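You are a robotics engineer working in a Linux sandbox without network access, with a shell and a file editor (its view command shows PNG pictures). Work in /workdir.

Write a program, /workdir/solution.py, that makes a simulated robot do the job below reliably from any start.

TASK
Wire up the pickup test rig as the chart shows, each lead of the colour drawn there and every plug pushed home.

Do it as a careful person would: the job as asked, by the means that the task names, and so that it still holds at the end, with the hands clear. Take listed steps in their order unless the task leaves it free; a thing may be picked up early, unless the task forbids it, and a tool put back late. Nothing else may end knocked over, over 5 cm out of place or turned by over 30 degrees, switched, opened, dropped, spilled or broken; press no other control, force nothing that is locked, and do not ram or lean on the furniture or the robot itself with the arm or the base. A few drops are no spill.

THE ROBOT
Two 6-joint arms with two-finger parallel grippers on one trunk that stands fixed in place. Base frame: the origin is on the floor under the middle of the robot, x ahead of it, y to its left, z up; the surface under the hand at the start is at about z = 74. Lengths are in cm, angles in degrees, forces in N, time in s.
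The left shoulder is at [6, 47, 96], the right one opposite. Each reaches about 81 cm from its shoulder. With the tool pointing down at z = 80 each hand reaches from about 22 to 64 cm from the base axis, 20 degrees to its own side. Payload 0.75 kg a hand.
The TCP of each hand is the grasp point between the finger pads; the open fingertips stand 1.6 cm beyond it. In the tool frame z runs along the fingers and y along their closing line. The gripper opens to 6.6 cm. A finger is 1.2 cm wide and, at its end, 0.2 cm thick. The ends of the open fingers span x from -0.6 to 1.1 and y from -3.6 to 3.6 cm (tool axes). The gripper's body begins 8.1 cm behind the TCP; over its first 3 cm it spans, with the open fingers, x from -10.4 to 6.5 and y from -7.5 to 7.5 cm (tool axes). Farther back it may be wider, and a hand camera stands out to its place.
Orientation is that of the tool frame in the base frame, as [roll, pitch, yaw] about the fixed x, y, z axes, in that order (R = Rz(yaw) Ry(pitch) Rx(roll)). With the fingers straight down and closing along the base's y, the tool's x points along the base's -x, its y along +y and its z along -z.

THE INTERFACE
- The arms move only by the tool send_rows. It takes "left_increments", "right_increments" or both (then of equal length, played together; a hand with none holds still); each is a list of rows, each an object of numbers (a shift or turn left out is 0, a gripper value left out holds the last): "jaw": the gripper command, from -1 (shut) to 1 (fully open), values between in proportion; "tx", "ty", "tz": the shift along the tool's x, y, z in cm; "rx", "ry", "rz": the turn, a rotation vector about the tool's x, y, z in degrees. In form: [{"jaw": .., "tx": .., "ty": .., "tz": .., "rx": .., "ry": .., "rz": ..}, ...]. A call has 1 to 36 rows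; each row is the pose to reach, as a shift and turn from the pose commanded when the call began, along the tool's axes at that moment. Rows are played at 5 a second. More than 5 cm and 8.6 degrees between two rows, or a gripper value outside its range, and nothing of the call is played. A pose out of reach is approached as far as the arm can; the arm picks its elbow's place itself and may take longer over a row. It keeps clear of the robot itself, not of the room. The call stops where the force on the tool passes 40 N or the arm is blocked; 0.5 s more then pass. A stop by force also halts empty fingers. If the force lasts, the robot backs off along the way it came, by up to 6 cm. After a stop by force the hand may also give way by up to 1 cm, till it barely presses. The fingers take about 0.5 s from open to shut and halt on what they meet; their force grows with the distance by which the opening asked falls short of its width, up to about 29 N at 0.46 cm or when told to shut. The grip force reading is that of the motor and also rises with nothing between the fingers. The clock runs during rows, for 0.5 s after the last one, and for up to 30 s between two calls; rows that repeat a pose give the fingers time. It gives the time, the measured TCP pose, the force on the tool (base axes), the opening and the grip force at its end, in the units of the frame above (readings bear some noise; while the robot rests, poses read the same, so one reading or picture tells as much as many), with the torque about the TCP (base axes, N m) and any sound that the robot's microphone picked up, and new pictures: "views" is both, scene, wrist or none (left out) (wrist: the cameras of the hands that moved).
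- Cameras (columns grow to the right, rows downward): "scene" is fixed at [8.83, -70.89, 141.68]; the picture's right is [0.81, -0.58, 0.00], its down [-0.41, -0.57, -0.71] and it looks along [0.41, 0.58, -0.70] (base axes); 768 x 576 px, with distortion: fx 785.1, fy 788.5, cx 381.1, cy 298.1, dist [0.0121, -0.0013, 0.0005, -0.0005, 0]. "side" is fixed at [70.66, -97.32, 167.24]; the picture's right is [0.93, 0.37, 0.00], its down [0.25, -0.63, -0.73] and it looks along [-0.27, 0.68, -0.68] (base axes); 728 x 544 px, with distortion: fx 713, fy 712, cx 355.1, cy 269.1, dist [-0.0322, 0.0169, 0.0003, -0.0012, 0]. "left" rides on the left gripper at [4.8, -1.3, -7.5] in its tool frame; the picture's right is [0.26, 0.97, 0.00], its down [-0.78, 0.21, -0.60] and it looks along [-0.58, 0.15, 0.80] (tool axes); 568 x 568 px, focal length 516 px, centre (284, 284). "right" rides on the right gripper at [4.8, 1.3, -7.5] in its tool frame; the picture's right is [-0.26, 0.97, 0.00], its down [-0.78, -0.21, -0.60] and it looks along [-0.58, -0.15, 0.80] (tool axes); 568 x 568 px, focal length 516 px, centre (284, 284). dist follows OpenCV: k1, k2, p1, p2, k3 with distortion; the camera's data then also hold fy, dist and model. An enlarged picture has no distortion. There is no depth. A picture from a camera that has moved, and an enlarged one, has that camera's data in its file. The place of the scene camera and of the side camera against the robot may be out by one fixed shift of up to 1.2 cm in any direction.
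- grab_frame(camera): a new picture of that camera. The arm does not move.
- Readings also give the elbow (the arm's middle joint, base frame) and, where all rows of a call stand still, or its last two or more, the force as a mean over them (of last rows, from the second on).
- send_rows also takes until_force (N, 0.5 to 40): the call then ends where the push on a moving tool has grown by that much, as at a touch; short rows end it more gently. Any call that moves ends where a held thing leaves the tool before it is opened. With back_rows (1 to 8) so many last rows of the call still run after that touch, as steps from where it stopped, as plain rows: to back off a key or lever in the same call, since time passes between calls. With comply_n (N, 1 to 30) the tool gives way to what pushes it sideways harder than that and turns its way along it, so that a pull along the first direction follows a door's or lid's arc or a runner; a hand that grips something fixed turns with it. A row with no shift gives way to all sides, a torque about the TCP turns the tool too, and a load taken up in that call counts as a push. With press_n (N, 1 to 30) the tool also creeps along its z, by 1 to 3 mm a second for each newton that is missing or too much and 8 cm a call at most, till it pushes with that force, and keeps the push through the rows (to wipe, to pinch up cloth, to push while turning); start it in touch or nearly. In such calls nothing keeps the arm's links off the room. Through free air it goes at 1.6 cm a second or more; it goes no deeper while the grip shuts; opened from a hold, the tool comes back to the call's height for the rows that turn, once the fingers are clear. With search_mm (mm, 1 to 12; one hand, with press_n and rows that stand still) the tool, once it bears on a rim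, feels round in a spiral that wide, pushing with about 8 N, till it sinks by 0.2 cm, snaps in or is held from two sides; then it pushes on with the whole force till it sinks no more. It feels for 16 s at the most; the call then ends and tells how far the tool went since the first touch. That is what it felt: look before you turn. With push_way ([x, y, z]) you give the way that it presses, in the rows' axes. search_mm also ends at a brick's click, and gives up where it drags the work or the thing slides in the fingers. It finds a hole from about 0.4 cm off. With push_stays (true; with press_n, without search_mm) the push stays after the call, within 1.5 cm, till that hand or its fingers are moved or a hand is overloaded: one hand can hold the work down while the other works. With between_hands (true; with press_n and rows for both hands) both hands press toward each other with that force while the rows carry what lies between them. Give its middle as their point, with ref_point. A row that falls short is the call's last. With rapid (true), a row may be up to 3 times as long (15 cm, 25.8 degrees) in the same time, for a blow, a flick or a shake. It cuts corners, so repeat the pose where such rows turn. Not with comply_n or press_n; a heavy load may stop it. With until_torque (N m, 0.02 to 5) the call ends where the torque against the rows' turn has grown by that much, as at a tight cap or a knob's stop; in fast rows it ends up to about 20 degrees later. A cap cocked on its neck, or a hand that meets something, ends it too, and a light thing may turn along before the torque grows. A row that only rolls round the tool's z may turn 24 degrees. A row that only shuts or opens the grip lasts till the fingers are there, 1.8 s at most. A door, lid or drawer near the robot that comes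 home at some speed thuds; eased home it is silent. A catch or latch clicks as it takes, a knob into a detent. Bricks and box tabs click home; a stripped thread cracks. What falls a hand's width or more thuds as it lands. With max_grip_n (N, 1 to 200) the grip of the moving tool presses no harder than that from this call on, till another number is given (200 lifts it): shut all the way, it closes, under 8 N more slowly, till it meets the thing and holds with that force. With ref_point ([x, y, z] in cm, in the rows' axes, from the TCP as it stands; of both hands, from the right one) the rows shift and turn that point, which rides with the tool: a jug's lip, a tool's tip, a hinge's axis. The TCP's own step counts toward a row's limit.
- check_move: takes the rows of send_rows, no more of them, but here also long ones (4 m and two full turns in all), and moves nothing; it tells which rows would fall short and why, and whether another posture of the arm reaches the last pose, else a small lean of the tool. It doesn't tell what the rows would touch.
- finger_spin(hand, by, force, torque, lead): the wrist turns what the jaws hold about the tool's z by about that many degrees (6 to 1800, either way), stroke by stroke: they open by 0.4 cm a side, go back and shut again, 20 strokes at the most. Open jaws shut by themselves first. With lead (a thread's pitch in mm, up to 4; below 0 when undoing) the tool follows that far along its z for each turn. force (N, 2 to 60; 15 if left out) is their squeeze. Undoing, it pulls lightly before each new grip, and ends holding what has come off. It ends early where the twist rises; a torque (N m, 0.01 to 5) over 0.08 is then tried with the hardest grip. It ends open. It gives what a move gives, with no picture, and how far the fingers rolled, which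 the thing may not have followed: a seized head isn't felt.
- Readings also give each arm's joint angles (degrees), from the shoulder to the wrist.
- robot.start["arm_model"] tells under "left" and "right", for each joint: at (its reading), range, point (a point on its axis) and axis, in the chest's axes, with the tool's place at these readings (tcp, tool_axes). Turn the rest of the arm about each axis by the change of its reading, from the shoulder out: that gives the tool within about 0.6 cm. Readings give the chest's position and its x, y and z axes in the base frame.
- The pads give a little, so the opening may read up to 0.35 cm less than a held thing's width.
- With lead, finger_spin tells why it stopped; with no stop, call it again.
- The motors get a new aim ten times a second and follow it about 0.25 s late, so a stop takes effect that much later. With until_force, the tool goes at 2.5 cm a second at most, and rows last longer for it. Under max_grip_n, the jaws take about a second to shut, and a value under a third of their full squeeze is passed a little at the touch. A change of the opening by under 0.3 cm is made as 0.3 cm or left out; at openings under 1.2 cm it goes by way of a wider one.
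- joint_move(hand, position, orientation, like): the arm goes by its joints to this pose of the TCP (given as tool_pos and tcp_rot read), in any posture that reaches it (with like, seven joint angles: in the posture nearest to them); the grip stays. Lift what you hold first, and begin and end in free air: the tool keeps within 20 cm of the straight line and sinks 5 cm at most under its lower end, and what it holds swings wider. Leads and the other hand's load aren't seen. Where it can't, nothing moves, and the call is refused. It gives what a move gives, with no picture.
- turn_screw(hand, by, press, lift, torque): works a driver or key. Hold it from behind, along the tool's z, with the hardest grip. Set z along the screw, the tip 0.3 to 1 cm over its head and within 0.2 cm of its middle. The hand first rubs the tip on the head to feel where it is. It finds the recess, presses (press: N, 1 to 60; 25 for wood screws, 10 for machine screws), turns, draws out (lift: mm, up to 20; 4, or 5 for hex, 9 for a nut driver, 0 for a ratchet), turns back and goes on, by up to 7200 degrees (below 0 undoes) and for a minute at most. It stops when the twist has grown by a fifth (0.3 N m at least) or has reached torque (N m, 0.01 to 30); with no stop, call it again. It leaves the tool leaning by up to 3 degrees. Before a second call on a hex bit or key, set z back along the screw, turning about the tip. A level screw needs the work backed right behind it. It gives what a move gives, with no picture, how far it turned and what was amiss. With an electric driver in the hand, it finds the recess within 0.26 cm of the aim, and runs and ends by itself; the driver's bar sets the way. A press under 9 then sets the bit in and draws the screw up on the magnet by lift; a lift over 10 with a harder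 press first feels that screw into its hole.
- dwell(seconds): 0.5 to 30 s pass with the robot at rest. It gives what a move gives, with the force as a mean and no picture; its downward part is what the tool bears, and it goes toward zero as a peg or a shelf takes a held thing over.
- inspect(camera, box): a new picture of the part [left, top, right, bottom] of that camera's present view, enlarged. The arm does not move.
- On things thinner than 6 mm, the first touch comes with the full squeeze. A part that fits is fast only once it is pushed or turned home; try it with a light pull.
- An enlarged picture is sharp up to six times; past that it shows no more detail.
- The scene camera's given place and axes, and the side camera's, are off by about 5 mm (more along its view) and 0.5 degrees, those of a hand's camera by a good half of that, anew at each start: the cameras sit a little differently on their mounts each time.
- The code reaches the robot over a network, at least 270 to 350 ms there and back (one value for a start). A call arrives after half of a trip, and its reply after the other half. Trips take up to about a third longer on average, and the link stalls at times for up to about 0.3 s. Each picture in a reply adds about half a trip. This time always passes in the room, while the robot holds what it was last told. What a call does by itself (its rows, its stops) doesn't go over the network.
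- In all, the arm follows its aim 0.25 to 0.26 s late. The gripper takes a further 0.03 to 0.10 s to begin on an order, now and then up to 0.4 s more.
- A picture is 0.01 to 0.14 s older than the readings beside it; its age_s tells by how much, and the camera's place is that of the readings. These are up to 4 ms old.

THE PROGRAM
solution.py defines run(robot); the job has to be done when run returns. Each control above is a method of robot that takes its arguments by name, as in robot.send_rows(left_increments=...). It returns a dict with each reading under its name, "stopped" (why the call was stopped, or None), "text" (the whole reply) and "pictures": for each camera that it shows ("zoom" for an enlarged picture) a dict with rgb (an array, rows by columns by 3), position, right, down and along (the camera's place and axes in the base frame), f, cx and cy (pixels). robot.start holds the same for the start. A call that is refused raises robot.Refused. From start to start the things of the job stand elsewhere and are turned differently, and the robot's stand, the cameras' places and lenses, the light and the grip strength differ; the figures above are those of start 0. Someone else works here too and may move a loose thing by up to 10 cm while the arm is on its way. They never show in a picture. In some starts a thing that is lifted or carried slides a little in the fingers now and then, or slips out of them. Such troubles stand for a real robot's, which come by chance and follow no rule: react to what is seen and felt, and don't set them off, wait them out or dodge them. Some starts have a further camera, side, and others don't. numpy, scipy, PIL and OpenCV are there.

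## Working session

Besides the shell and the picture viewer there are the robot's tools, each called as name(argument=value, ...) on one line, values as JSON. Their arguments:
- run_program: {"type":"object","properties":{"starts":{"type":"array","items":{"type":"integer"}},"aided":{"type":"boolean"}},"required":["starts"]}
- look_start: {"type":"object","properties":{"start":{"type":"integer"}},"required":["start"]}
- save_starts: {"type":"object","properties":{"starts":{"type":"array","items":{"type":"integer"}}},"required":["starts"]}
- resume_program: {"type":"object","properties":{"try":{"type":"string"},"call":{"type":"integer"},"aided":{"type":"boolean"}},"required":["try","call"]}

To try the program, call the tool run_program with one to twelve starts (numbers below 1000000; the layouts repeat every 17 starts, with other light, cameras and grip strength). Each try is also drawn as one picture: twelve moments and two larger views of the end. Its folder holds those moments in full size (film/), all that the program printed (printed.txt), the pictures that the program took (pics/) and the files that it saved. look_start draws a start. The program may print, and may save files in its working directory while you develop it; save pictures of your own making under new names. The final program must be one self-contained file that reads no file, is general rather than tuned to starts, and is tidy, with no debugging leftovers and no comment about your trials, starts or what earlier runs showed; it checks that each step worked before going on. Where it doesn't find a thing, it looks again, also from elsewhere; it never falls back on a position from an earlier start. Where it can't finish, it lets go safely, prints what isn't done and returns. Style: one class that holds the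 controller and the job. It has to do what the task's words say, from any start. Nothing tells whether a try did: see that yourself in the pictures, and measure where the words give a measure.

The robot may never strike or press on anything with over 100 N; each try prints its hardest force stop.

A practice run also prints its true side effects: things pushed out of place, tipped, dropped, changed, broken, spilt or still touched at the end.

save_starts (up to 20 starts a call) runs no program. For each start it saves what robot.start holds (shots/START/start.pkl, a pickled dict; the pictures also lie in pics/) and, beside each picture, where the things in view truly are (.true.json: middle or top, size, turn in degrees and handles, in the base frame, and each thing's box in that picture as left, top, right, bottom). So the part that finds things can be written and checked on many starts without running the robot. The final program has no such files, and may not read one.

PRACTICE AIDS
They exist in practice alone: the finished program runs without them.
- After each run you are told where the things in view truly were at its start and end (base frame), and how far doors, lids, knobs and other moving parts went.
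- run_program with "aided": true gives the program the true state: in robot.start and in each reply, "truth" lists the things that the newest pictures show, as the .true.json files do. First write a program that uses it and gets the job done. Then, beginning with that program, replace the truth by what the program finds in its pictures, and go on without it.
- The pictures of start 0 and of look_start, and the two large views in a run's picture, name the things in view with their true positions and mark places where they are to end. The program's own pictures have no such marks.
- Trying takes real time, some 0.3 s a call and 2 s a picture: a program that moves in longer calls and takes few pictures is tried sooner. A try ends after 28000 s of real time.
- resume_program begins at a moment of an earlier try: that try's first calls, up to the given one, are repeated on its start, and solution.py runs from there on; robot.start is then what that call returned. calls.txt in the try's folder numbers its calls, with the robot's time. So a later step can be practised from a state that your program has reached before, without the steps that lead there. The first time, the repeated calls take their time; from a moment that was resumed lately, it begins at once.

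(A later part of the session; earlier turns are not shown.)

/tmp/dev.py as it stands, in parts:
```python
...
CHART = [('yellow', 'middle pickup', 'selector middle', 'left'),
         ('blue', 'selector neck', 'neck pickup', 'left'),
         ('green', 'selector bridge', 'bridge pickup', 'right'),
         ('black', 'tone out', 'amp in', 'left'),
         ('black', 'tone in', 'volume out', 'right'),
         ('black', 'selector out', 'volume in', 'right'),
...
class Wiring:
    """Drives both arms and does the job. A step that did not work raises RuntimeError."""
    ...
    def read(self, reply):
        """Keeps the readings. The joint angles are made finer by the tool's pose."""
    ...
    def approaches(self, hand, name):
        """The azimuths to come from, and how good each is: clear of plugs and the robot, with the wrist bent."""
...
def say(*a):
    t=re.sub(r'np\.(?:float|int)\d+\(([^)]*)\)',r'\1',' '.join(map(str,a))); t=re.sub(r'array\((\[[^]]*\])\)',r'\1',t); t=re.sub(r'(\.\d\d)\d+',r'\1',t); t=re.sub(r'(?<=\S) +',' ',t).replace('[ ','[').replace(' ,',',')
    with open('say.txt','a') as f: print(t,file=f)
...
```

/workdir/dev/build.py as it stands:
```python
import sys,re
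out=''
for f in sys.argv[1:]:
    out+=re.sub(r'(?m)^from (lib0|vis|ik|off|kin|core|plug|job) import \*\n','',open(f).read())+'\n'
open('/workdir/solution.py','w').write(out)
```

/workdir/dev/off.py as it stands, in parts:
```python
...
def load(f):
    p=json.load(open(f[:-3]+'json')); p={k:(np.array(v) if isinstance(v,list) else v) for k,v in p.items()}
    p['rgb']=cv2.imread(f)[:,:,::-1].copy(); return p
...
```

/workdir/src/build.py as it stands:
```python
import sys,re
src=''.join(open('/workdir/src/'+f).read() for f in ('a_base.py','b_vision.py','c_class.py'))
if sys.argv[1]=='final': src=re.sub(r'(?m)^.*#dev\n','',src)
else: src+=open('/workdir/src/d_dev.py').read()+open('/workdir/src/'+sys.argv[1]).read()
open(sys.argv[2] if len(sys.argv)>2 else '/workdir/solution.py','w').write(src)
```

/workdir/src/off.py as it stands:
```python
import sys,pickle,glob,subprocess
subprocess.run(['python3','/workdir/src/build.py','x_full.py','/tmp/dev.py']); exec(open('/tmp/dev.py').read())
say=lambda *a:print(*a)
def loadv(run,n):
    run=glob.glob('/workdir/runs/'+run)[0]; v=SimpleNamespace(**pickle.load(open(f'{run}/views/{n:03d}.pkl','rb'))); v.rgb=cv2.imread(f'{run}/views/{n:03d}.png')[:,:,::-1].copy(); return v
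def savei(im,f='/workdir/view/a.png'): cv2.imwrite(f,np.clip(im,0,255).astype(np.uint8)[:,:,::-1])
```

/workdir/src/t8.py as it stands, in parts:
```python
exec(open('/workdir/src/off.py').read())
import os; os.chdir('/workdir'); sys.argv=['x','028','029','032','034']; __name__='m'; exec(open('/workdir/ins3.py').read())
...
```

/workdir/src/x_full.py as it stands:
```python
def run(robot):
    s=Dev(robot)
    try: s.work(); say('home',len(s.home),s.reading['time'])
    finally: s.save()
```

```bash
cd /workdir; cat summ.py; ls runs | sed 's/_start.*//' | sort | uniq -c | tail -12; for r in 028 029 032; do echo == $r; python3 summ.py $r | cut -c1-400; done
```

```text
import sys,glob,re
for d in sorted(glob.glob('/workdir/runs/'+sys.argv[1]+('_start*' if '_' not in sys.argv[1] else '')),key=lambda d:int(d.split('start')[1])):
    out=d.split('start')[1]+':'
    for l in open(d+'/say.txt'):
        if l.startswith('=='): out+=' |'+re.search(r"colour='(\w+)'",l).group(1)[:3]
        elif l.startswith('SABOTAGE'): out+=' SAB'+l.split()[1]
        elif l.startswith('FAIL') and 'on purpose' not in l: out+=' ['+re.sub(r'^the ','',l[5:].split(' call')[0])[:34]+' @'+re.search(r'call (\d+) \[',l).group(1)+']'
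        elif 'sleeve' in l: out+=' sl'
        elif 'NO ENTRY' in l or 'SHALLOW' in l: out+=' '+l.strip()
        elif l.startswith('  pinch') and float(re.search(r'kink ([\d.]+)',l).group(1))>0: out+=' k'+re.search(r'kink ([\d.]+)',l).group(1)[:3]
        elif l.startswith(('home','check')): out+=' '+l.strip()
    print(out)
      1 023
      1 024
      1 025
      3 026
      6 027
     12 028
      2 029
      1 031
      4 032
      1 033
     12 034
      1 035
== 028
== 029
19: |yel [right hand holds no plug @92] [right hand holds no plug @110] [right hand holds no plug @127] [right hand holds no plug @144] [right hand holds no plug @161] [right hand holds no plug @178] [right hand holds no plug @195] [right hand holds no plug @212] |blu sl |gre |bla |bla |bla |red check {'middle pickup': 0, 'selector neck': 0, 'neck pickup': 0, 'selector bridge': 0, 'bridge pickup':
27: |yel |blu [plug is no longer there @100] |gre |bla |bla |bla |red check {'middle pickup': 0, 'selector middle': 0, 'selector neck': 0, 'neck pickup': 0, 'selector bridge': 0, 'bridge pickup': 0, 'tone out': 0, 'amp in': 0, 'tone in': 0, 'volume out': 0, 'selector out': 0, 'volume in': 0, 'battery': 0, 'amp power': 0}
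== 032
0: |yel |blu |gre |bla sl |bla sl sl sl sl sl sl [plug does not snap into volume out @441] [plug has turned in the fingers @463] [no plug hangs there @489] [no plug hangs there @501] [no plug hangs there @513] [plug is no longer there @540] [right hand does not have the plug @570] [plug lies out of reach @592] [left hand does not reach that far @613] [plug is no longer there @631] [left hand does 
19: |yel sl |blu |gre |bla |bla |bla |red check 0 [] home 14 1469.7
22: |yel sl sl sl |blu |gre |bla |bla |bla |red check 0 [] home 14 1453.4
27: |yel |blu |gre |bla |bla sl sl [plug does not snap into volume out @403] |bla |red check 0 [] home 14 1481.3Traceback (most recent call last):
  File "/workdir/summ.py", line 5, in <module>
    if l.startswith('=='): out+=' |'+re.search(r"colour='(\w+)'",l).group(1)[:3]
                                     ^^^^^^^^^^^^^^^^^^^^^^^^^^^^^^^^^^^^
AttributeError: 'NoneType' object has no attribute 'group'
```

```bash
cd /workdir; python3 summ.py 034 | cut -c1-900; cat ins3.py; cat m.py
```

```text
0: |yel SABA [no plug hangs there @83] [no plug hangs there @95] [no plug hangs there @107] k0.0 |blu |gre SABC sl sl |bla |bla |bla |red SABE k0.4 check 0 [] home 14 1950.6
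1: |yel SABF |blu SABA [plug is no longer there @159] [no plug hangs there @195] [no plug hangs there @207] [no plug hangs there @219] NO ENTRY [plug has turned in the fingers @299] k0.9 [stopped in row 8 (right hand): the @333] k0.8 [stopped in row 7 (right hand): the @352] [stopped in row 3 (left hand): the  @388] k1.0 [stopped in row 11 (left hand): the @439] [stopped in row 8 (left hand): the  @451] NO ENTRY NO ENTRY NO ENTRY [plug does not go into selector nec @485] |gre [plug has turned in the fingers @523] k0.8 [stopped in row 9 (right hand): the @561] [stopped in row 9 (right hand): the @568] [stopped in row 6 (right hand): the @580] [stopped in row 5 (right hand): the @590] [stopped in row 6 (right hand): the @602] [plug has turned in the fingers @609] [no plug hangs there @629] [no plug hangs there @645] [no plug hangs there @661] [left hand does not have the cord @712] [left h
2: |yel |blu SABB k0.9 [stopped in row 4 (left hand): the  @178] [stopped in row 12 (left hand): the @190] NO ENTRY NO ENTRY NO ENTRY [plug does not go into selector nec @224] [stopped in row 17 (right hand): th @227] [stopped in row 6 (right hand): the @230] [stopped in row 6 (right hand): the @233] [stopped in row 6 (right hand): the @236] [right hand does not have the cord @285] [right hand does not have the cord @331] [right hand does not have the cord @375] [right hand does not have the cord @423] |gre SABF |bla |bla |bla |red sl sl sl sl sl sl [plug does not snap into amp power @861] [left hand does not have the plug @875] [no plug hangs there @899] [no plug hangs there @911] [no plug hangs there @923] k1.0 sl [left hand does not have the plug @1007] [right hand does not reach that far @1013] [right hand does not reach that far @1015] [right hand does not reach that far @1017] [lef
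3: |yel |blu SABE k0.4 SHALLOW NO ENTRY NO ENTRY [plug does not go into neck pickup @282] k0.8 [plug has turned in the fingers @358] k1.0 |gre |bla SABF |bla sl sl [plug does not snap into volume out @713] |bla |red check 0 [] home 14 2372.3
4: |yel SABE k0.3 |blu SABE k0.3 |gre SABC |bla sl sl sl sl sl [plug does not snap into amp in @478] [left hand does not have the plug @492] k0.3 [plug has turned in the fingers @532] [stopped in row 6 (right hand): the @535] [stopped in row 5 (right hand): the @538] [stopped in row 5 (right hand): the @541] [stopped in row 5 (right hand): the @544] [plug is no longer there @580] [left hand does not have the cord @618] [plug is no longer there @646] sl sl sl sl sl sl [plug does not snap into tone out @761] [left hand does not have the plug @772] |bla SABC |bla k0.3 k0.3 [left hand does not have the cord @921] k0.3 sl [stopped in row 13 (left hand): the @984] k1.0 |red sl SABE k0.4 check 0 [] |bla [left hand does not have the plug @1280] [left hand does not have the plug @1316] [left hand does not have the plug @1353] k1.0 NO ENTRY NO ENTRY NO ENTRY [plug does not go into tone out @1431] 
5: |yel |blu |gre SABE k0.1 |bla SABB k1.0 NO ENTRY NO ENTRY NO ENTRY [plug does not go into tone out @403] [stopped in row 5 (right hand): the @406] [stopped in row 6 (right hand): the @409] [stopped in row 6 (right hand): the @412] [stopped in row 6 (right hand): the @415] [plug is no longer there @437] [plug is no longer there @465] [plug is no longer there @477] [plug is no longer there @489] [plug is no longer there @501] [left hand does not have the plug @537] |bla |bla SABE k0.3 |red check 0 [] |bla [plug is no longer there @853] [plug is no longer there @865] [plug is no longer there @877] [plug is no longer there @889] [plug is no longer there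 @917] [plug is no longer there @945] [plug is no longer there @973] [plug is no longer there @1001] [plug is no longer there @1010] [plug is no longer there @1038] [plug is no longer there @1066] [plug is no longer there @1094] check 0 [] 
6: |yel |blu |gre |bla |bla |bla |red check 0 [] home 14 1410.5
7: |yel |blu SABD |gre [stopped in row 1 (right hand): the @183] SABA |bla |bla |bla |red sl sl check 0 [] home 14 1619.9
8: |yel |blu |gre |bla |bla SABE k0.3 [stopped in row 4 (right hand): the @399] [stopped in row 5 (right hand): the @411] NO ENTRY NO ENTRY NO ENTRY [plug does not go into tone in @445] [stopped in row 6 (left hand): the  @448] [stopped in row 5 (left hand): the  @451] [stopped in row 5 (left hand): the  @454] [stopped in row 5 (left hand): the  @457] [plug has turned in the fingers @495] k0.7 NO ENTRY NO ENTRY NO ENTRY [plug does not go into tone in @566] [stopped in row 6 (left hand): the  @569] [stopped in row 6 (left hand): the  @572] |bla [stopped in row 2 (right hand): the @592] SABF k1.0 [plug has turned in the fingers @681] k1.0 [right hand does not have the plug @746] [right hand does not have the plug @761] [left hand does not reach that far @771] [left hand does not reach that far @777] [left hand does not reach that far @779] [no plug hangs there @805] [no plug hangs there @8
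9: |yel sl sl |blu |gre |bla |bla SABF |bla SABF |red SABA [plug has turned in the fingers @568] k0.2 check 0 [] home 14 1680.6
10: |yel |blu |gre SABF |bla SABF |bla SABD [left hand does not have the cord @404] [right hand does not have the plug @427] [right hand does not have the plug @436] [right hand does not have the plug @466] sl sl [plug does not snap into volume out @569] |bla [plug is no longer there @639] [plug is no longer there @671] k0.2 |red check 0 [] home 14 2422.0
11: |yel sl sl |blu |gre |bla |bla |bla SABD [right hand does not have the plug @483] k0.4 [right hand does not have the plug @548] |red check 0 [] home 14 1741.5
import sys,glob,re
import numpy as np
rows=[]
for pat in sys.argv[1:]:
  for d in sorted(glob.glob('runs/'+pat+'_start*')):
    cur=None; how=None
    for l in open(d+'/say.txt'):
        x=[float(v) for v in re.findall(r'-?\d+\.?\d*',l)]
        if l.startswith('  closed'): how='table'
        if l.startswith(' step') and 'None cord' in l: how='air'
        if l.startswith('  approach'):
            cur=dict(run=d[5:],name=' '.join(w for w in l.split()[1:3] if w[0].isalpha()),az=x[0],w=None,n=0,sl=0,snap=0,mid=None,H=None,how=how,dmax=0); rows.append(cur)
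        elif cur is None: continue
        elif l.startswith('  in hand'): cur['mid']=x[1:4]; cur['tilt']=x[7]; cur['sc']=x[9]; cur['v']=int(x[0])
        elif l.startswith('  dry'): cur['q']=x[8:14]; cur['dry']=x[1:4]
        elif l.startswith('  ref') and cur['H'] is None: cur['H']=x[4:7]; cur['se']=x[1:4]
        elif l.startswith('   press') and x[0]>4.5:
            if cur['w'] is None: cur['w']=x[-1]
            if not cur['snap']: cur['n']+=1
        elif 'sleeve' in l: cur['sl']+=1
        elif 'snap' in l and 'TEXT' in l: cur['snap']=1
        elif l.startswith(('FAIL',' step')): cur=None
rows=[r for r in rows if r['mid'] and r['w'] and r['H']]
for r in rows:
    m=r['mid']; r['al']=(m[0]-.05)*.766+(m[2]-1)*.643; r['sh']=(m[2]-1)*.766-(m[0]-.05)*.643
if __name__=='__main__':
  for r in sorted(rows,key=lambda r:-r['H'][0])[:22]:
    print(r['run'],f"{r['name']:15} {r['how']:5} v{r['v']} az{r['az']:4.0f} n{r['n']:3} snap{r['snap']} w{r['w']} al{r['al']:5.2f} sh{r['sh']:5.2f} t{r['tilt']:.0f} H{r['H']} se{r['se']}")
  for how in ('table','air'):
    for lo,hi in ((0,1.15),(1.15,2)):
        k=[r for r in rows if lo<r['w']<=hi and r['how']==how]; H=np.array([r['H'] for r in k]); print(how,lo,len(k),H.mean(0).round(2),H.std(0).round(2),'al',np.mean([r['al'] for r in k]).round(2),np.std([r['al'] for r in k]).round(2),'sh',np.mean([r['sh'] for r in k]).round(2),np.std([r['sh'] for r in k]).round(2))
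import sys,cv2,glob,numpy as np
# usage: m.py cols size RUN s5 v115 ... [RUN2 ...]
cols,size=int(sys.argv[1]),int(sys.argv[2]); ims=[]
for a in sys.argv[3:]:
    if '_' in a: run=a.replace('_','_start'); continue
    r=a[1:].split('-')
    for n in range(int(r[0]),int(r[-1])+1):
        f=f"/workdir/runs/{run}/{'shots' if a[0]=='s' else 'views'}/{n:03d}.png"; im=cv2.imread(f)
        if im is None: continue
        ims.append(cv2.putText(cv2.resize(im,(size,size),interpolation=cv2.INTER_AREA),f"{run.split('start')[1]}:{a[0]}{n}",(4,18),0,.6,(0,255,255),2))
while len(ims)%cols: ims.append(ims[0]*0)
cv2.imwrite('/workdir/view/a.png',np.vstack([np.hstack(ims[i:i+cols]) for i in range(0,len(ims),cols)]))
```

```bash
cd /workdir; grep -B6 "steps farther" runs/03*/say.txt | cut -c1-260 | head -30; python3 - <<'E'
import glob,re
import numpy as np
from collections import defaultdict
S=defaultdict(list)
for f in glob.glob('runs/03[24]_start*/say.txt')+glob.glob('runs/028_start*/say.txt'):
    col=None; first=False
    for l in open(f):
        if l.startswith('=='):
            m=re.search(r"(yellow|blue|green|black|red)",l); col=m.group(1); first=True
        if l.startswith('  found') and first:
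            first=False
            S[col].append([float(x) for x in re.findall(r'\], (0\.\d+)\)',l)])
for c,v in S.items():
    print(c,'best',np.percentile([x[0] for x in v if x],[0,5,50]).round(2),'n',np.bincount([len(x) for x in v]),'worst',np.percentile([x[-1] for x in v if x],[0,5,50]).round(2))
E
```

```text
runs/034_start4/say.txt-   press -3.0 tilt 47.21 [-0.03 -0.03 0.35] F [1.41 -1.89 -2.9 ] 1.08
runs/034_start4/say.txt-   press -6.0 tilt 47.21 [0.28 -0.06 1.03] F [3.08 -3.87 -4.3 ] 1.08
runs/034_start4/say.txt-  in hand 571 [-0.97 -0.05 0.21] was [-0.78 -0.1 0.38] tilt 52.06 47.68 0.69
runs/034_start4/say.txt-  dry 572 [-0.12 0.16 -0.1 ] hole [-0.04 -0.44 -0.1 ] 1.03 q [72.31 27.99 120.95 83.88 -34.44 -44.28] bias [0.74 0.2 0.47 0.67 0.37 0.11]
runs/034_start4/say.txt-  ref 573 stroke err [0.18 -0.18 -0. ] hole [-0.03 -0.44 -0.1 ]
runs/034_start4/say.txt-  try [0. 0.] got [-0.05 -0.05 -0.3 ]
runs/034_start4/say.txt:FAIL row 14 steps farther than a row can; nothing moved call 1672 [1.08, 0.15]
yellow best [0.59 0.6  0.64] n [ 0  0 16] worst [0.58 0.59 0.63]
blue best [0.61 0.61 0.66] n [ 2  0 16] worst [0.6  0.61 0.64]
green best [0.62 0.62 0.64] n [ 1  0 16] worst [0.61 0.61 0.63]
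black best [0.55 0.64 0.7 ] n [ 5  1 27  1 16  2  1] worst [0.51 0.53 0.68]
red best [0.62 0.62 0.64] n [ 1  0 16] worst [0.59 0.6  0.62]
```

View /workdir/start0/pics/000_side.png

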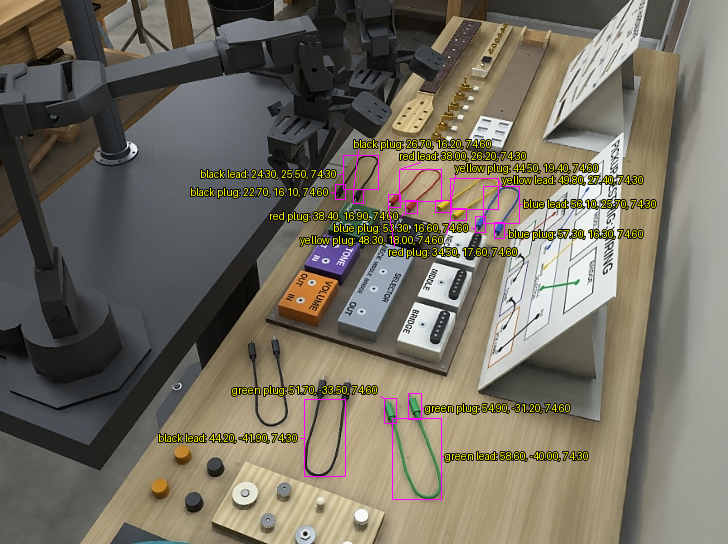

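```bash
cd /workdir; grep -h "approach" runs/034_start*/say.txt runs/028_start*/say.txt | awk '{k=$2" "$3; if ($3 ~ /^-?[0-9]/) {k=$2; v=$3} else v=$4; a[k]=a[k]" "int(v)} END{for(k in a) print k":"a[k]}' | cut -c1-220; cat > src/t9.py <<'E'
exec(open('/workdir/src/off.py').read())
def mk(run):
    f=sorted(glob.glob(f'/workdir/runs/{run}/states/*.pkl'))[0]; d=pickle.load(open(f,'rb')); s=Wiring.__new__(Wiring); s.__dict__.update(d); return s
order=[n for c in CHART for n in c[1:3]]
if __name__=='__main__':
  for st in (0,3,10,2,6):
    s=mk(f'034_start{st}'); print(st,s.rig)
    for name in ('tone in','volume out','volume in'):
        s.holes={n:0 for n in order[:order.index(name)]}
        print(' ',name,' '.join(f'{a:.0f}:{v:.0f}' for a,v in s.approaches('right',name).items()))
E
python3 src/t9.py
```

```text
vI (28.75,: 76
tO (28.56,: -83
tO (28.42,: -23
aP (28.85,: -32
sM (28.30,: -21
aI (29.21,: -70
sN (28.77,: -79
sN (29.20,: -70
sM (28.99,: -75 -74
pM (29.02,: -74
battery: -79 -79 -79 -75 -67 -68 -67 -67 -67 -67 -67 -67 -67 -67 -67 -67 -57 -75 -75 -75 -68 -57 -64 -75 -73 -73
amp in: -91 -83 -79 -79 -78 -59 -83 -83 -70 -65 -88 -79
pM (29.26,: -69
sO (29.22,: 70
tI (28.65,: 28
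pB (29.20,: 70
pM (27.81,: -52
aP (28.63,: -82 -82 -82 -82
sB (28.71,: 80 80
pM (28.88,: -77
bat (29.33,: -68
vO (28.51,: 84
vO (28.74,: 80
sB (29.05,: 73
pN (29.79,: -59
bat (29.79,: -58
sO (28.90,: 76
pN (29.56,: -63
aI (28.71,: -80
sB (29.10,: 72
pN (29.84,: -58
pM (-99,: 0 0
aI (28.15,: -91
['right hand: 0 0 0 0 0 0 0 0
amp power: -88 -88 -79 -70 -75 -79 -79 -79 -79 -53 -79 -79 -75 -60 -60 -80 -75
pN (29.57,: -63
sN (29.00,: -74
sB (28.73,: 80
bat (29.62,: -62
tO (28.92,: -76
aP (28.88,: -77
sO (28.91,: 76
aI (28.44,: -86
pM (29.28,: -69
sO (29.19,: 71
vO (28.52,: 84 25
sM (28.28,: -20
vI (29.21,: 70
sO (29.24,: 66
pN (29.11,: -72
selector out: 64 74 74 72 72 72 66 80 76 76 76 67 67 67 77 68 74 74 74 74 74 74 74 66
sO (29.02,: 74
vI (28.79,: 79 79
pN (29.12,: -71
pB (29.74,: 60
bat (29.12,: -72
pB (29.00,: 74
aP (28.66,: -81
tO (28.00,: -94
sM (28.62,: -27
tI (28.69,: 28
sM (28.63,: -82
tO (28.19,: -90
sM (28.86,: -77
aP (28.39,: -84
pB (29.52,: 64
['left hand: 0 0
["left hand: 0 0 0 0 0 0 0 0 0 0 0
aP (28.96,: -75
sO (29.04,: 74
pM (27.12,: -45
aP (29.11,: -69
vI (28.63,: 82
aI (28.80,: -78
aI (28.75,: -30
pB (29.30,: 68 68
aI (29.32,: -68
pM (29.13,: -72
vO (28.83,: 78
pM (29.36,: -67 -67
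aI (28.24,: -90
volume in: 78 78 82 78 78 72 28 85 73 73 25 75 78 78 72
tI (28.30,: 88
sB (28.82,: 78 78
sO (29.10,: 70 70
sN (28.38,: -83
aP (29.58,: -63
sN (28.94,: -76 -76
sN (28.43,: -82
vO (28.84,: 74
neck pickup: -72 -73 -73 -67 -63 -58 -58 -58 -58 -64 -64 -63 -63 -60 -74 -64
aI (28.77,: -79
pB (29.32,: 68
vO (28.57,: 83
vI (28.88,: 77
sO (29.34,: 68
vO (28.29,: 89
pN (29.67,: -61
pB (29.27,: 69
vI (28.70,: 80
bat (28.78,: -79
volume out: 77 86 25 25 25 82 76 30 30 30 88 77 27 83 82 76
tone in: 87 90 28 28 28 28 87 81 33 92 92 82 31 26 91 91 91 91 91 91 91 91 91 91 91 91 81
bat (29.17,: -71
tO (28.80,: -33
vO (28.63,: 27
vI (29.04,: 74
pB (29.56,: 63
sB (28.56,: 83 80
sN (28.50,: -84
["right hand: 0 0 0 0 0 0 0 0 0 0 0 0 0 0
selector neck: -84 -86 -86 -86 -86 -86 -61 -79 -74 -74 -74 -74 -74 -66 -66 -66 -66 -66 -66 -66 -77 -77 -77 -74 -75 -72 -87 -75
pM (28.84,: -78
aP (29.71,: -60
tI (28.79,: 30
bat (29.23,: -70
tO (28.53,: -84
pN (29.46,: -65
pB (29.29,: 69
tI (28.28,: 84
tone out: -94 -91 -91 -24 -83 -82 -71 -93 -93 -93 -93 -93 -23 -23 -23 -23 -23 -83 -83 -75 -80 -92 -88
selector bridge: 74 74 78 78 78 78 78 78 78 53 53 53 53 78 76 71 83 80 71 71 71 81 72 78 70
middle pickup: -74 -76 -70 -50 64 -68 -67 -67 -67 -56 -72 -64 -76 -56
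bat (28.86,: -77
tI (28.85,: 32
vI (28.45,: 85
tI (28.34,: 88
tO (28.07,: -93
pN (29.01,: -74
tO (28.78,: -79
sN (29.14,: -70
vI (28.51,: 84
sM (28.75,: -79
tI (28.58,: 83
sM (28.80,: -78
tI (28.12,: 92
bat (28.92,: -76
sB (28.92,: 76
bridge pickup: 63 67 68 67 61 69 70 62 62 71 58 67 61
selector middle: -26 -89 -82 -77 74 -70 -75 -75 -77 -79 -75 -89 -77
0 [41.33 -6.16]
  tone in 42:39 47:40 52:40 57:40 62:40 67:41 72:46 77:48 82:49 87:49 92:49 97:49 102:49 107:48 112:48 117:47
  volume out 43:39 48:40 53:41 58:41 63:41 68:43 73:49 78:50 83:50 88:49 93:49 98:49 103:49 108:48 113:48
  volume in 43:40 48:41 53:42 58:42 63:43 68:46 73:50 78:50 83:50 88:49 93:49 98:49 103:49 108:48
3 [46.21 13.88]
  tone in 8:49 13:49 18:49 23:49 28:50 33:50 38:49 43:47 48:46 53:44 58:43 63:41 68:42 73:44 78:45 83:47 88:48 93:49 98:49 103:49 108:48 113:47 118:47
  volume out 1:48 6:49 11:49 16:49 21:49 26:50 31:50 36:48 41:47 46:46 51:44 56:43 61:41 66:42 71:44 76:45 81:47 86:48 91:49 96:49 101:49 106:48 111:48 116:48 121:48
  volume in -2:48 3:48 8:49 13:49 18:49 23:49 28:50 33:49 38:47 43:46 48:44 53:43 58:42 63:43 68:44 73:45 78:47 83:48 88:49 93:49 98:49 103:49 108:48 113:48 118:48
10 [46.13  4.09]
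  tone in -1:48 4:48 9:49 14:49 19:49 24:49 29:50 34:48 39:47 44:46 49:44 54:43 59:42 64:42 69:44 74:45 79:47 84:48 89:49 94:49 99:49 104:49 109:48 114:47 119:47
  volume out -5:48 0:48 5:49 10:49 15:49 20:49 25:50 30:49 35:47 40:46 45:45 50:44 55:44 60:44 65:45 70:46 75:47 80:49 85:49 90:49 95:49 100:49 105:48 110:48 115:48
  volume in -8:48 -3:48 2:48 7:49 12:49 17:49 22:49 27:49 32:48 37:46 42:46 47:45 52:45 57:45 62:46 67:47 72:48 77:49 82:50 87:49 92:49 97:49 102:49 107:48 112:48
2 [51.77 -1.15]
  tone in -9:48 -4:48 1:48 6:49 11:49 16:49 21:49 26:48 31:47 36:46 41:44 46:43 51:42 56:43 61:44 66:46 71:47 76:48 81:50 86:49 91:49 96:49 101:49 106:48 111:48
  volume out -13:48 -8:48 -3:48 2:48 7:49 12:49 17:49 22:48 27:47 32:46 37:45 42:44 47:44 52:44 57:45 62:46 67:48 72:49 77:50 82:50 87:49 92:49 97:49 102:49 107:48
  volume in -17:47 -12:48 -7:48 -2:48 3:48 8:49 13:49 18:49 23:47 28:46 33:45 38:45 43:45 48:45 53:46 58:47 63:48 68:49 73:50 78:50 83:50 88:49 93:49 98:49 103:49
6 [46.23  8.68]
  tone in 1:48 6:49 11:49 16:49 21:49 26:50 31:50 36:49 41:47 46:46 51:44 56:43 61:42 66:43 71:44 76:45 81:47 86:48 91:49 96:49 101:49 106:48 111:48 116:47 121:47
  volume out -2:48 3:48 8:49 13:49 18:49 23:49 28:50 33:48 38:47 43:46 48:44 53:43 58:42 63:43 68:44 73:45 78:47 83:48 88:49 93:49 98:49 103:49 108:48 113:48 118:48
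  volume in -5:48 0:48 5:49 10:49 15:49 20:49 25:50 30:49 35:47 40:46 45:45 50:44 55:44 60:44 65:45 70:46 75:47 80:49 85:49 90:49 95:49 100:49 105:48 110:48 115:48
```

```bash
cd /workdir; cat > ent.py <<'E'
import sys,glob,re
import numpy as np
from collections import Counter
R=[]
for pat in sys.argv[1:]:
  for d in sorted(glob.glob('runs/'+pat+'_start*')):
    cur=None; dirty=False
    for l in open(d+'/say.txt'):
        x=[float(v) for v in re.findall(r'-?\d+\.?\d*',l)]
        if l.startswith('=='): dirty=False; col=re.search('yellow|blue|green|black|red',l).group(0)
        if l.startswith(('SABO','FAIL')): dirty=True
        if l.startswith('  approach'): name=l.split()[1]+l.split()[2][:3]
        if l.startswith('  try'):
            cur=dict(run=d[5:],name=name,d=-x[4],P=[],snap=0,dirty=dirty,col=col,w=None); R.append(cur)
        elif cur is None: continue
        elif l.startswith('   press'): cur['P'].append((x[0],-x[4])); cur['w']=cur['w'] or x[-1]
        elif 'snap' in l and 'TEXT' in l: cur['snap']=1; cur['n']=len(cur['P'])
        elif l.startswith(('FAIL',' step','  in hand')): cur=None
R=[r for r in R if not r['dirty']]
if __name__=='__main__':
  print(len(R),np.histogram([r['d'] for r in R],[-1,.07,.15,.22,.26,.3,.35,.4,.5,.7,2])[0])
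  print(sorted(Counter((r['col']=='red',r['w']) for r in R if r['w']).items()))
  for r in R:
    if .07<r['d']<.33 or (r['d']>=.33 and not r['snap']): print(r['run'],r['name'],r['d'],r['w'],'snap',r['snap'],' '.join(f'{f:.0f}:{z:.2f}' for f,z in r['P'][:6]))
E
python3 ent.py 028 029 032 034
```

```text
406 [62 48 26 28 34 69 91 46  2  0]
[((False, 1.08), 61), ((False, 1.09), 31), ((False, 1.1), 7), ((False, 1.11), 2), ((False, 1.12), 9), ((False, 1.13), 2), ((False, 1.14), 2), ((False, 1.15), 3), ((False, 1.16), 3), ((False, 1.17), 1), ((False, 1.19), 3), ((False, 1.2), 2), ((False, 1.21), 8), ((False, 1.22), 18), ((False, 1.23), 6), ((False, 1.24), 7), ((False, 1.25), 3), ((True, 0.97), 1), ((True, 1.01), 1), ((True, 1.08), 13), ((True, 1.09), 5), ((True, 1.11), 1), ((True, 1.16), 1), ((True, 1.21), 2), ((True, 1.22), 5), ((True, 1.23), 4), ((True, 1.25), 1)]
028_start17 pM(29 0.18 None snap 1 
028_start17 sM(28 0.29 None snap 1 
028_start17 pN(29 0.08 None snap 0 
028_start17 pN(29 0.25 None snap 1 
028_start17 vO(28 0.09 None snap 0 
028_start17 bat(28 0.23 None snap 1 
028_start18 pM(28 0.15 None snap 0 
028_start18 pM(28 0.17 None snap 1 
028_start18 sM(28 0.17 None snap 0 
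028_start18 sM(28 0.2 None snap 1 
028_start18 pN(29 0.29 None snap 1 
028_start18 sB(28 0.32 None snap 1 
028_start18 sO(29 0.08 None snap 0 
028_start18 sO(29 0.3 None snap 1 
028_start20 sN(29 0.32 None snap 1 
028_start20 pN(29 0.31 None snap 1 
028_start20 sB(28 0.21 None snap 1 
028_start20 pB(29 0.17 None snap 0 
028_start20 pB(29 0.27 None snap 0 
028_start21 pN(29 0.3 None snap 1 
028_start21 pB(29 0.32 None snap 1 
028_start21 bat(29 0.24 None snap 1 
028_start21 aP(28 0.29 None snap 0 
028_start22 pM(27 0.09 None snap 0 
028_start22 pM(27 0.1 None snap 0 
028_start22 pM(27 0.1 None snap 0 
028_start22 pM(27 0.12 None snap 0 
028_start22 pM(27 0.2 None snap 1 
028_start22 sM(28 0.28 None snap 1 
028_start22 sN(28 0.1 None snap 0 
028_start22 sN(28 0.24 None snap 1 
028_start22 pN(29 0.3 None snap 1 
028_start22 aI(28 0.28 None snap 1 
028_start22 tI(28 0.32 None snap 1 
028_start22 sO(29 0.27 None snap 1 
028_start23 pM(29 0.31 None snap 1 
028_start23 pN(29 0.25 None snap 1 
028_start23 sB(28 0.23 None snap 1 
028_start23 pB(29 0.18 None snap 1 
028_start23 tI(28 0.13 None snap 0 
028_start23 tI(28 0.27 None snap 1 
028_start23 sO(28 0.32 None snap 1 
028_start23 bat(29 0.24 None snap 1 
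028_start23 aP(29 0.31 None snap 1 
028_start24 sM(28 0.17 None snap 0 
028_start24 sM(28 0.21 None snap 1 
028_start24 pN(29 0.27 None snap 1 
028_start24 sB(29 0.16 None snap 0 
028_start24 sB(29 0.17 None snap 1 
028_start24 pB(29 0.12 None snap 0 
028_start24 pB(29 0.13 None snap 0 
028_start24 pB(29 0.11 None snap 0 
028_start24 pB(29 0.26 None snap 1 
028_start24 tO(28 0.1 None snap 0 
028_start24 tI(28 0.19 None snap 1 
028_start24 vO(28 0.17 None snap 0 
028_start24 vO(28 0.1 None snap 0 
028_start24 vO(28 0.23 None snap 1 
028_start24 sO(29 0.23 None snap 1 
028_start24 bat(29 0.27 None snap 1 
028_start25 pM(28 0.29 None snap 1 
028_start25 sM(28 0.19 None snap 1 
028_start25 aI(28 0.09 None snap 0 
028_start25 aI(28 0.18 None snap 1 
028_start25 vO(28 0.31 None snap 1 
028_start25 bat(28 0.24 None snap 1 
028_start25 aP(28 0.4 None snap 0 
028_start27 pM(29 0.11 None snap 0 
028_start27 pM(29 0.19 None snap 1 
028_start27 sM(28 0.31 None snap 1 
028_start27 tO(28 0.3 None snap 1 
028_start27 tI(28 0.29 None snap 1 
028_start27 bat(29 0.23 None snap 1 
028_start28 pM(27 0.15 None snap 0 
028_start28 pM(27 0.13 None snap 0 
028_start28 pM(27 0.09 None snap 0 
028_start28 sN(29 0.26 None snap 1 
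028_start28 pB(29 0.08 None snap 0 
028_start28 tI(28 0.29 None snap 1 
028_start28 vO(28 0.32 None snap 1 
028_start28 vI(28 0.47 None snap 0 
029_start19 middlepic 0.26 1.08 snap 1 6:0.70 12:0.81 15:0.89 17:0.94 18:1.04 18:1.73
029_start19 selectorbri 0.32 1.08 snap 1 6:0.68 12:0.96 15:1.38 12:1.40
029_start19 battery-67 0.27 1.08 snap 1 6:0.43 12:0.90 12:0.91
029_start27 selectormid 0.08 1.12 snap 1 5:0.30 6:0.69 12:0.96 15:1.40 12:1.42
029_start27 toneout 0.31 1.09 snap 1 6:0.64 12:0.91 15:0.96 17:1.38 12:1.38
029_start27 tonein 0.11 1.09 snap 1 5:0.25 6:0.71 12:0.93 15:1.36 12:1.37
029_start27 selectorout 0.12 1.09 snap 1 5:0.31 6:0.75 12:1.01 15:1.38 12:1.38
029_start27 volumein 0.32 1.22 snap 1 6:0.41 9:0.74 12:0.90 15:0.96 17:1.37 12:1.40
029_start27 battery-67 0.23 1.09 snap 1 6:0.34 12:0.42 15:0.46 17:0.91 12:0.92
029_start27 amppow 0.29 1.22 snap 1 6:0.33 12:0.40 15:0.43 17:0.94 12:0.97
032_start0 middlepic 0.1 1.09 snap 0 5:-0.02
032_start0 middlepic 0.17 1.09 snap 1 5:0.26 6:0.73 12:0.79 15:0.81 17:1.41 12:1.41
032_start0 neckpic 0.11 1.24 snap 1 5:0.32 6:0.70 12:1.38 12:1.40
032_start0 selectorbri 0.25 1.08 snap 1 6:0.46 9:0.81 12:0.98 15:1.37 12:1.39
032_start0 toneout 0.13 1.08 snap 0 5:0.03
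032_start0 toneout 0.31 1.08 snap 1 6:0.71 12:0.73 15:0.76 17:0.89 18:0.92 18:0.95
032_start0 volumeout 0.1 1.24 snap 0 5:0.04
032_start0 volumeout 0.27 1.24 snap 0 6:0.30 9:0.46 9:0.64 12:1.10 15:1.74 17:1.81
032_start0 selectorout 0.29 1.09 snap 1 6:0.61 12:0.92 15:1.36 12:1.39
032_start0 volumein 0.3 1.21 snap 1 6:0.35 9:0.37 9:0.72 12:0.82 15:0.86 17:1.06
032_start0 battery-79 0.31 1.08 snap 1 6:0.40 12:0.47 15:0.50 17:0.89 12:0.90
032_start19 middlepic 0.19 1.1 snap 1 5:0.27 6:0.70 12:0.78 15:0.78 17:0.79 18:0.80
032_start19 volumeout 0.08 1.25 snap 1 5:0.33 6:0.65 12:0.82 15:0.86 17:1.38 12:1.39
032_start19 volumein 0.3 1.23 snap 1 6:0.63 12:0.88 15:0.92 17:1.37 12:1.41
032_start19 battery-67 0.27 1.08 snap 1 6:0.37 12:0.48 15:0.49 17:0.54 18:0.57 18:0.58
032_start19 amppow 0.22 1.16 snap 1 6:0.25 12:0.51 15:1.02 12:1.09
032_start22 middlepic 0.11 1.08 snap 1 5:0.62 6:0.83 12:0.86 15:0.88 17:0.89 18:0.90
032_start22 bridgepic 0.3 1.21 snap 1 6:0.35 9:0.42 9:0.68 12:0.70 15:0.70 17:0.83
032_start22 battery-68 0.1 1.08 snap 0 5:0.02
032_start22 battery-68 0.17 1.08 snap 1 5:0.10 6:0.30 12:0.51 15:0.60 17:0.96 12:0.95
032_start22 amppow 0.24 1.21 snap 1 6:0.27 12:0.39 15:0.42 17:0.55 18:0.88 12:0.89
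032_start27 middlepic 0.2 1.09 snap 1 5:0.28 6:0.80 12:1.01 15:1.42 12:1.43
032_start27 neckpic 0.09 1.22 snap 1 5:0.35 6:0.78 12:1.39 12:1.43
032_start27 selectorbri 0.3 1.09 snap 1 6:0.46 9:0.86 12:0.99 15:1.38 12:1.39
032_start27 volumeout 0.37 1.22 snap 0 6:0.69 12:0.98 15:1.14 17:1.17 18:1.20 18:1.17
032_start27 battery-67 0.25 1.09 snap 1 6:0.36 12:0.51 15:0.55 17:0.92 12:0.95
034_start0 battery-79 0.29 1.08 snap 1 6:0.41 12:0.51 15:0.55 17:0.92 12:0.91
034_start1 volumeout 0.32 1.24 snap 1 6:0.68 12:0.95 15:1.35 12:1.36
034_start1 selectorout 0.12 1.09 snap 1 5:0.24 6:0.42 9:0.76 12:1.02 15:1.41 12:1.41
034_start1 battery-75 0.23 1.09 snap 1 6:0.30 12:0.43 15:0.45 17:0.94 12:0.93
034_start1 amppow 0.24 1.22 snap 1 6:0.26 12:0.38 15:0.49 17:0.55 18:1.12 12:1.15
034_start10 middlepic 0.1 1.08 snap 1 5:0.36 6:0.82 12:1.40 12:1.43
034_start10 selectornec 0.11 1.08 snap 0 5:0.02
034_start10 selectornec 0.3 1.08 snap 1 6:0.68 12:0.78 15:0.81 17:1.40 12:1.39
034_start10 tonein 0.32 1.08 snap 1 6:0.44 9:0.83 12:1.35 12:1.36
034_start10 battery-67 0.25 1.08 snap 1 6:0.37 12:0.50 15:0.56 17:0.93 12:0.93
034_start10 amppow 0.25 1.22 snap 1 6:0.37 12:0.50 15:0.90 12:0.92
034_start11 selectornec 0.28 1.08 snap 1 6:0.70 12:1.00 15:1.43 12:1.44
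034_start11 toneout 0.32 1.08 snap 1 6:0.71 12:0.93 15:0.95 17:1.40 12:1.42
034_start11 volumeout 0.32 1.24 snap 1 6:0.65 12:0.91 15:1.38 12:1.39
034_start11 battery-68 0.26 1.08 snap 1 6:0.38 12:0.49 15:0.52 17:0.93 12:0.94
034_start11 amppow 0.24 1.11 snap 1 6:0.40 12:0.58 15:0.58 17:1.00 12:1.02
034_start2 middlepic 0.26 1.09 snap 1 6:0.75 12:0.95 15:0.96 17:1.00 18:1.02 18:1.41
034_start2 selectormid 0.21 1.09 snap 1 5:0.18 6:0.71 12:0.98 15:1.39 12:1.42
034_start2 ampin 0.14 1.21 snap 1 5:0.27 6:0.77 12:0.98 15:1.37 12:1.41
034_start2 selectorout 0.31 1.09 snap 1 6:0.70 12:0.98 15:1.38 12:1.38
034_start2 battery-67 0.26 1.09 snap 1 6:0.27 12:0.50 15:0.90 12:0.92
034_start2 amppow 0.18 1.01 snap 0 5:0.02
034_start2 amppow 0.2 0.97 snap 0 5:0.09 6:0.36 12:0.53 15:0.54 17:0.56 18:0.64
034_start3 selectornec 0.32 1.08 snap 1 6:0.67 12:0.86 15:1.00 17:1.39 12:1.42
034_start3 selectorbri 0.3 1.08 snap 1 6:0.66 12:0.86 15:0.90 17:0.95 18:0.97 18:1.43
034_start3 tonein 0.32 1.08 snap 1 6:0.68 12:0.92 15:1.38 12:1.39
034_start3 volumeout 0.37 1.23 snap 0 6:0.65 12:0.91 15:1.09 17:1.12 18:1.18 18:1.20
034_start3 volumein 0.1 1.19 snap 1 5:0.30 6:0.72 12:0.95 15:1.38 12:1.39
034_start3 battery-57 0.24 1.08 snap 1 6:0.27 12:0.48 15:0.54 17:0.93 12:0.93
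034_start3 amppow 0.28 1.21 snap 1 6:0.33 12:0.45 15:0.88 12:0.93
034_start4 ampin 0.11 1.08 snap 0 5:0.14 6:0.45 9:0.70 12:1.01 15:1.91 5:-2.74
034_start4 battery-75 0.29 1.08 snap 1 6:0.37 12:0.46 15:0.55 17:0.55 18:0.65 18:0.69
034_start5 selectornec 0.31 1.08 snap 1 6:0.67 12:0.95 15:1.39 12:1.39
034_start5 tonein 0.29 1.08 snap 1 6:0.36 9:0.67 12:0.92 15:1.34 12:1.35
034_start5 selectorout 0.31 1.08 snap 1 6:0.68 12:0.97 15:1.40 12:1.40
034_start5 battery-68 0.24 1.08 snap 1 6:0.39 12:0.52 15:0.93 12:0.94
034_start5 amppow 0.26 1.23 snap 1 6:0.38 12:0.53 15:0.55 17:0.91 12:0.93
034_start6 middlepic 0.1 1.08 snap 1 5:0.27 6:0.69 12:0.87 15:0.92 17:1.39 12:1.39
034_start6 selectormid 0.29 1.19 snap 1 6:0.66 12:0.97 15:1.41 12:1.40
034_start6 neckpic 0.13 1.08 snap 1 5:0.28 6:0.72 12:0.84 15:0.92 17:1.43 12:1.43
034_start6 selectorbri 0.13 1.08 snap 1 5:0.24 6:0.65 12:0.89 15:1.35 12:1.38
034_start6 bridgepic 0.08 1.19 snap 1 5:0.29 6:0.70 12:0.93 15:1.35 12:1.36
034_start6 toneout 0.11 1.08 snap 1 5:0.22 6:0.47 9:0.78 12:0.90 15:0.98 17:1.39
034_start6 battery-57 0.23 1.08 snap 1 6:0.33 12:0.42 15:0.44 17:0.91 12:0.92
034_start7 middlepic 0.31 1.09 snap 1 6:0.70 12:0.99 15:1.41 12:1.42
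034_start7 tonein 0.27 1.09 snap 1 6:0.46 9:0.80 12:0.96 15:1.34 12:1.36
034_start7 battery-64 0.24 1.09 snap 1 6:0.35 12:0.49 15:0.54 17:0.95 12:0.94
034_start7 amppow 0.22 1.22 snap 1 6:0.27 12:0.31 15:0.34 17:0.42 18:0.47 18:0.56
034_start8 bridgepic 0.31 1.22 snap 1 6:0.69 12:0.94 15:1.39 12:1.39
034_start8 battery-75 0.26 1.08 snap 1 6:0.33 12:0.46 15:0.53 17:0.94 12:0.94
034_start8 amppow 0.25 1.23 snap 1 6:0.26 12:0.46 15:0.89 12:0.92
034_start9 middlepic 0.08 1.08 snap 1 5:0.68 6:0.87 12:0.99 15:1.01 17:1.01 18:1.05
034_start9 neckpic 0.28 1.11 snap 1 6:0.54 9:0.59 9:0.95 12:1.09 15:1.30 17:1.71
034_start9 bridgepic 0.25 1.22 snap 1 6:0.32 9:0.42 9:0.63 12:0.78 15:0.84 17:1.33
034_start9 toneout 0.32 1.08 snap 1 6:0.68 12:0.93 15:1.38 12:1.40
```

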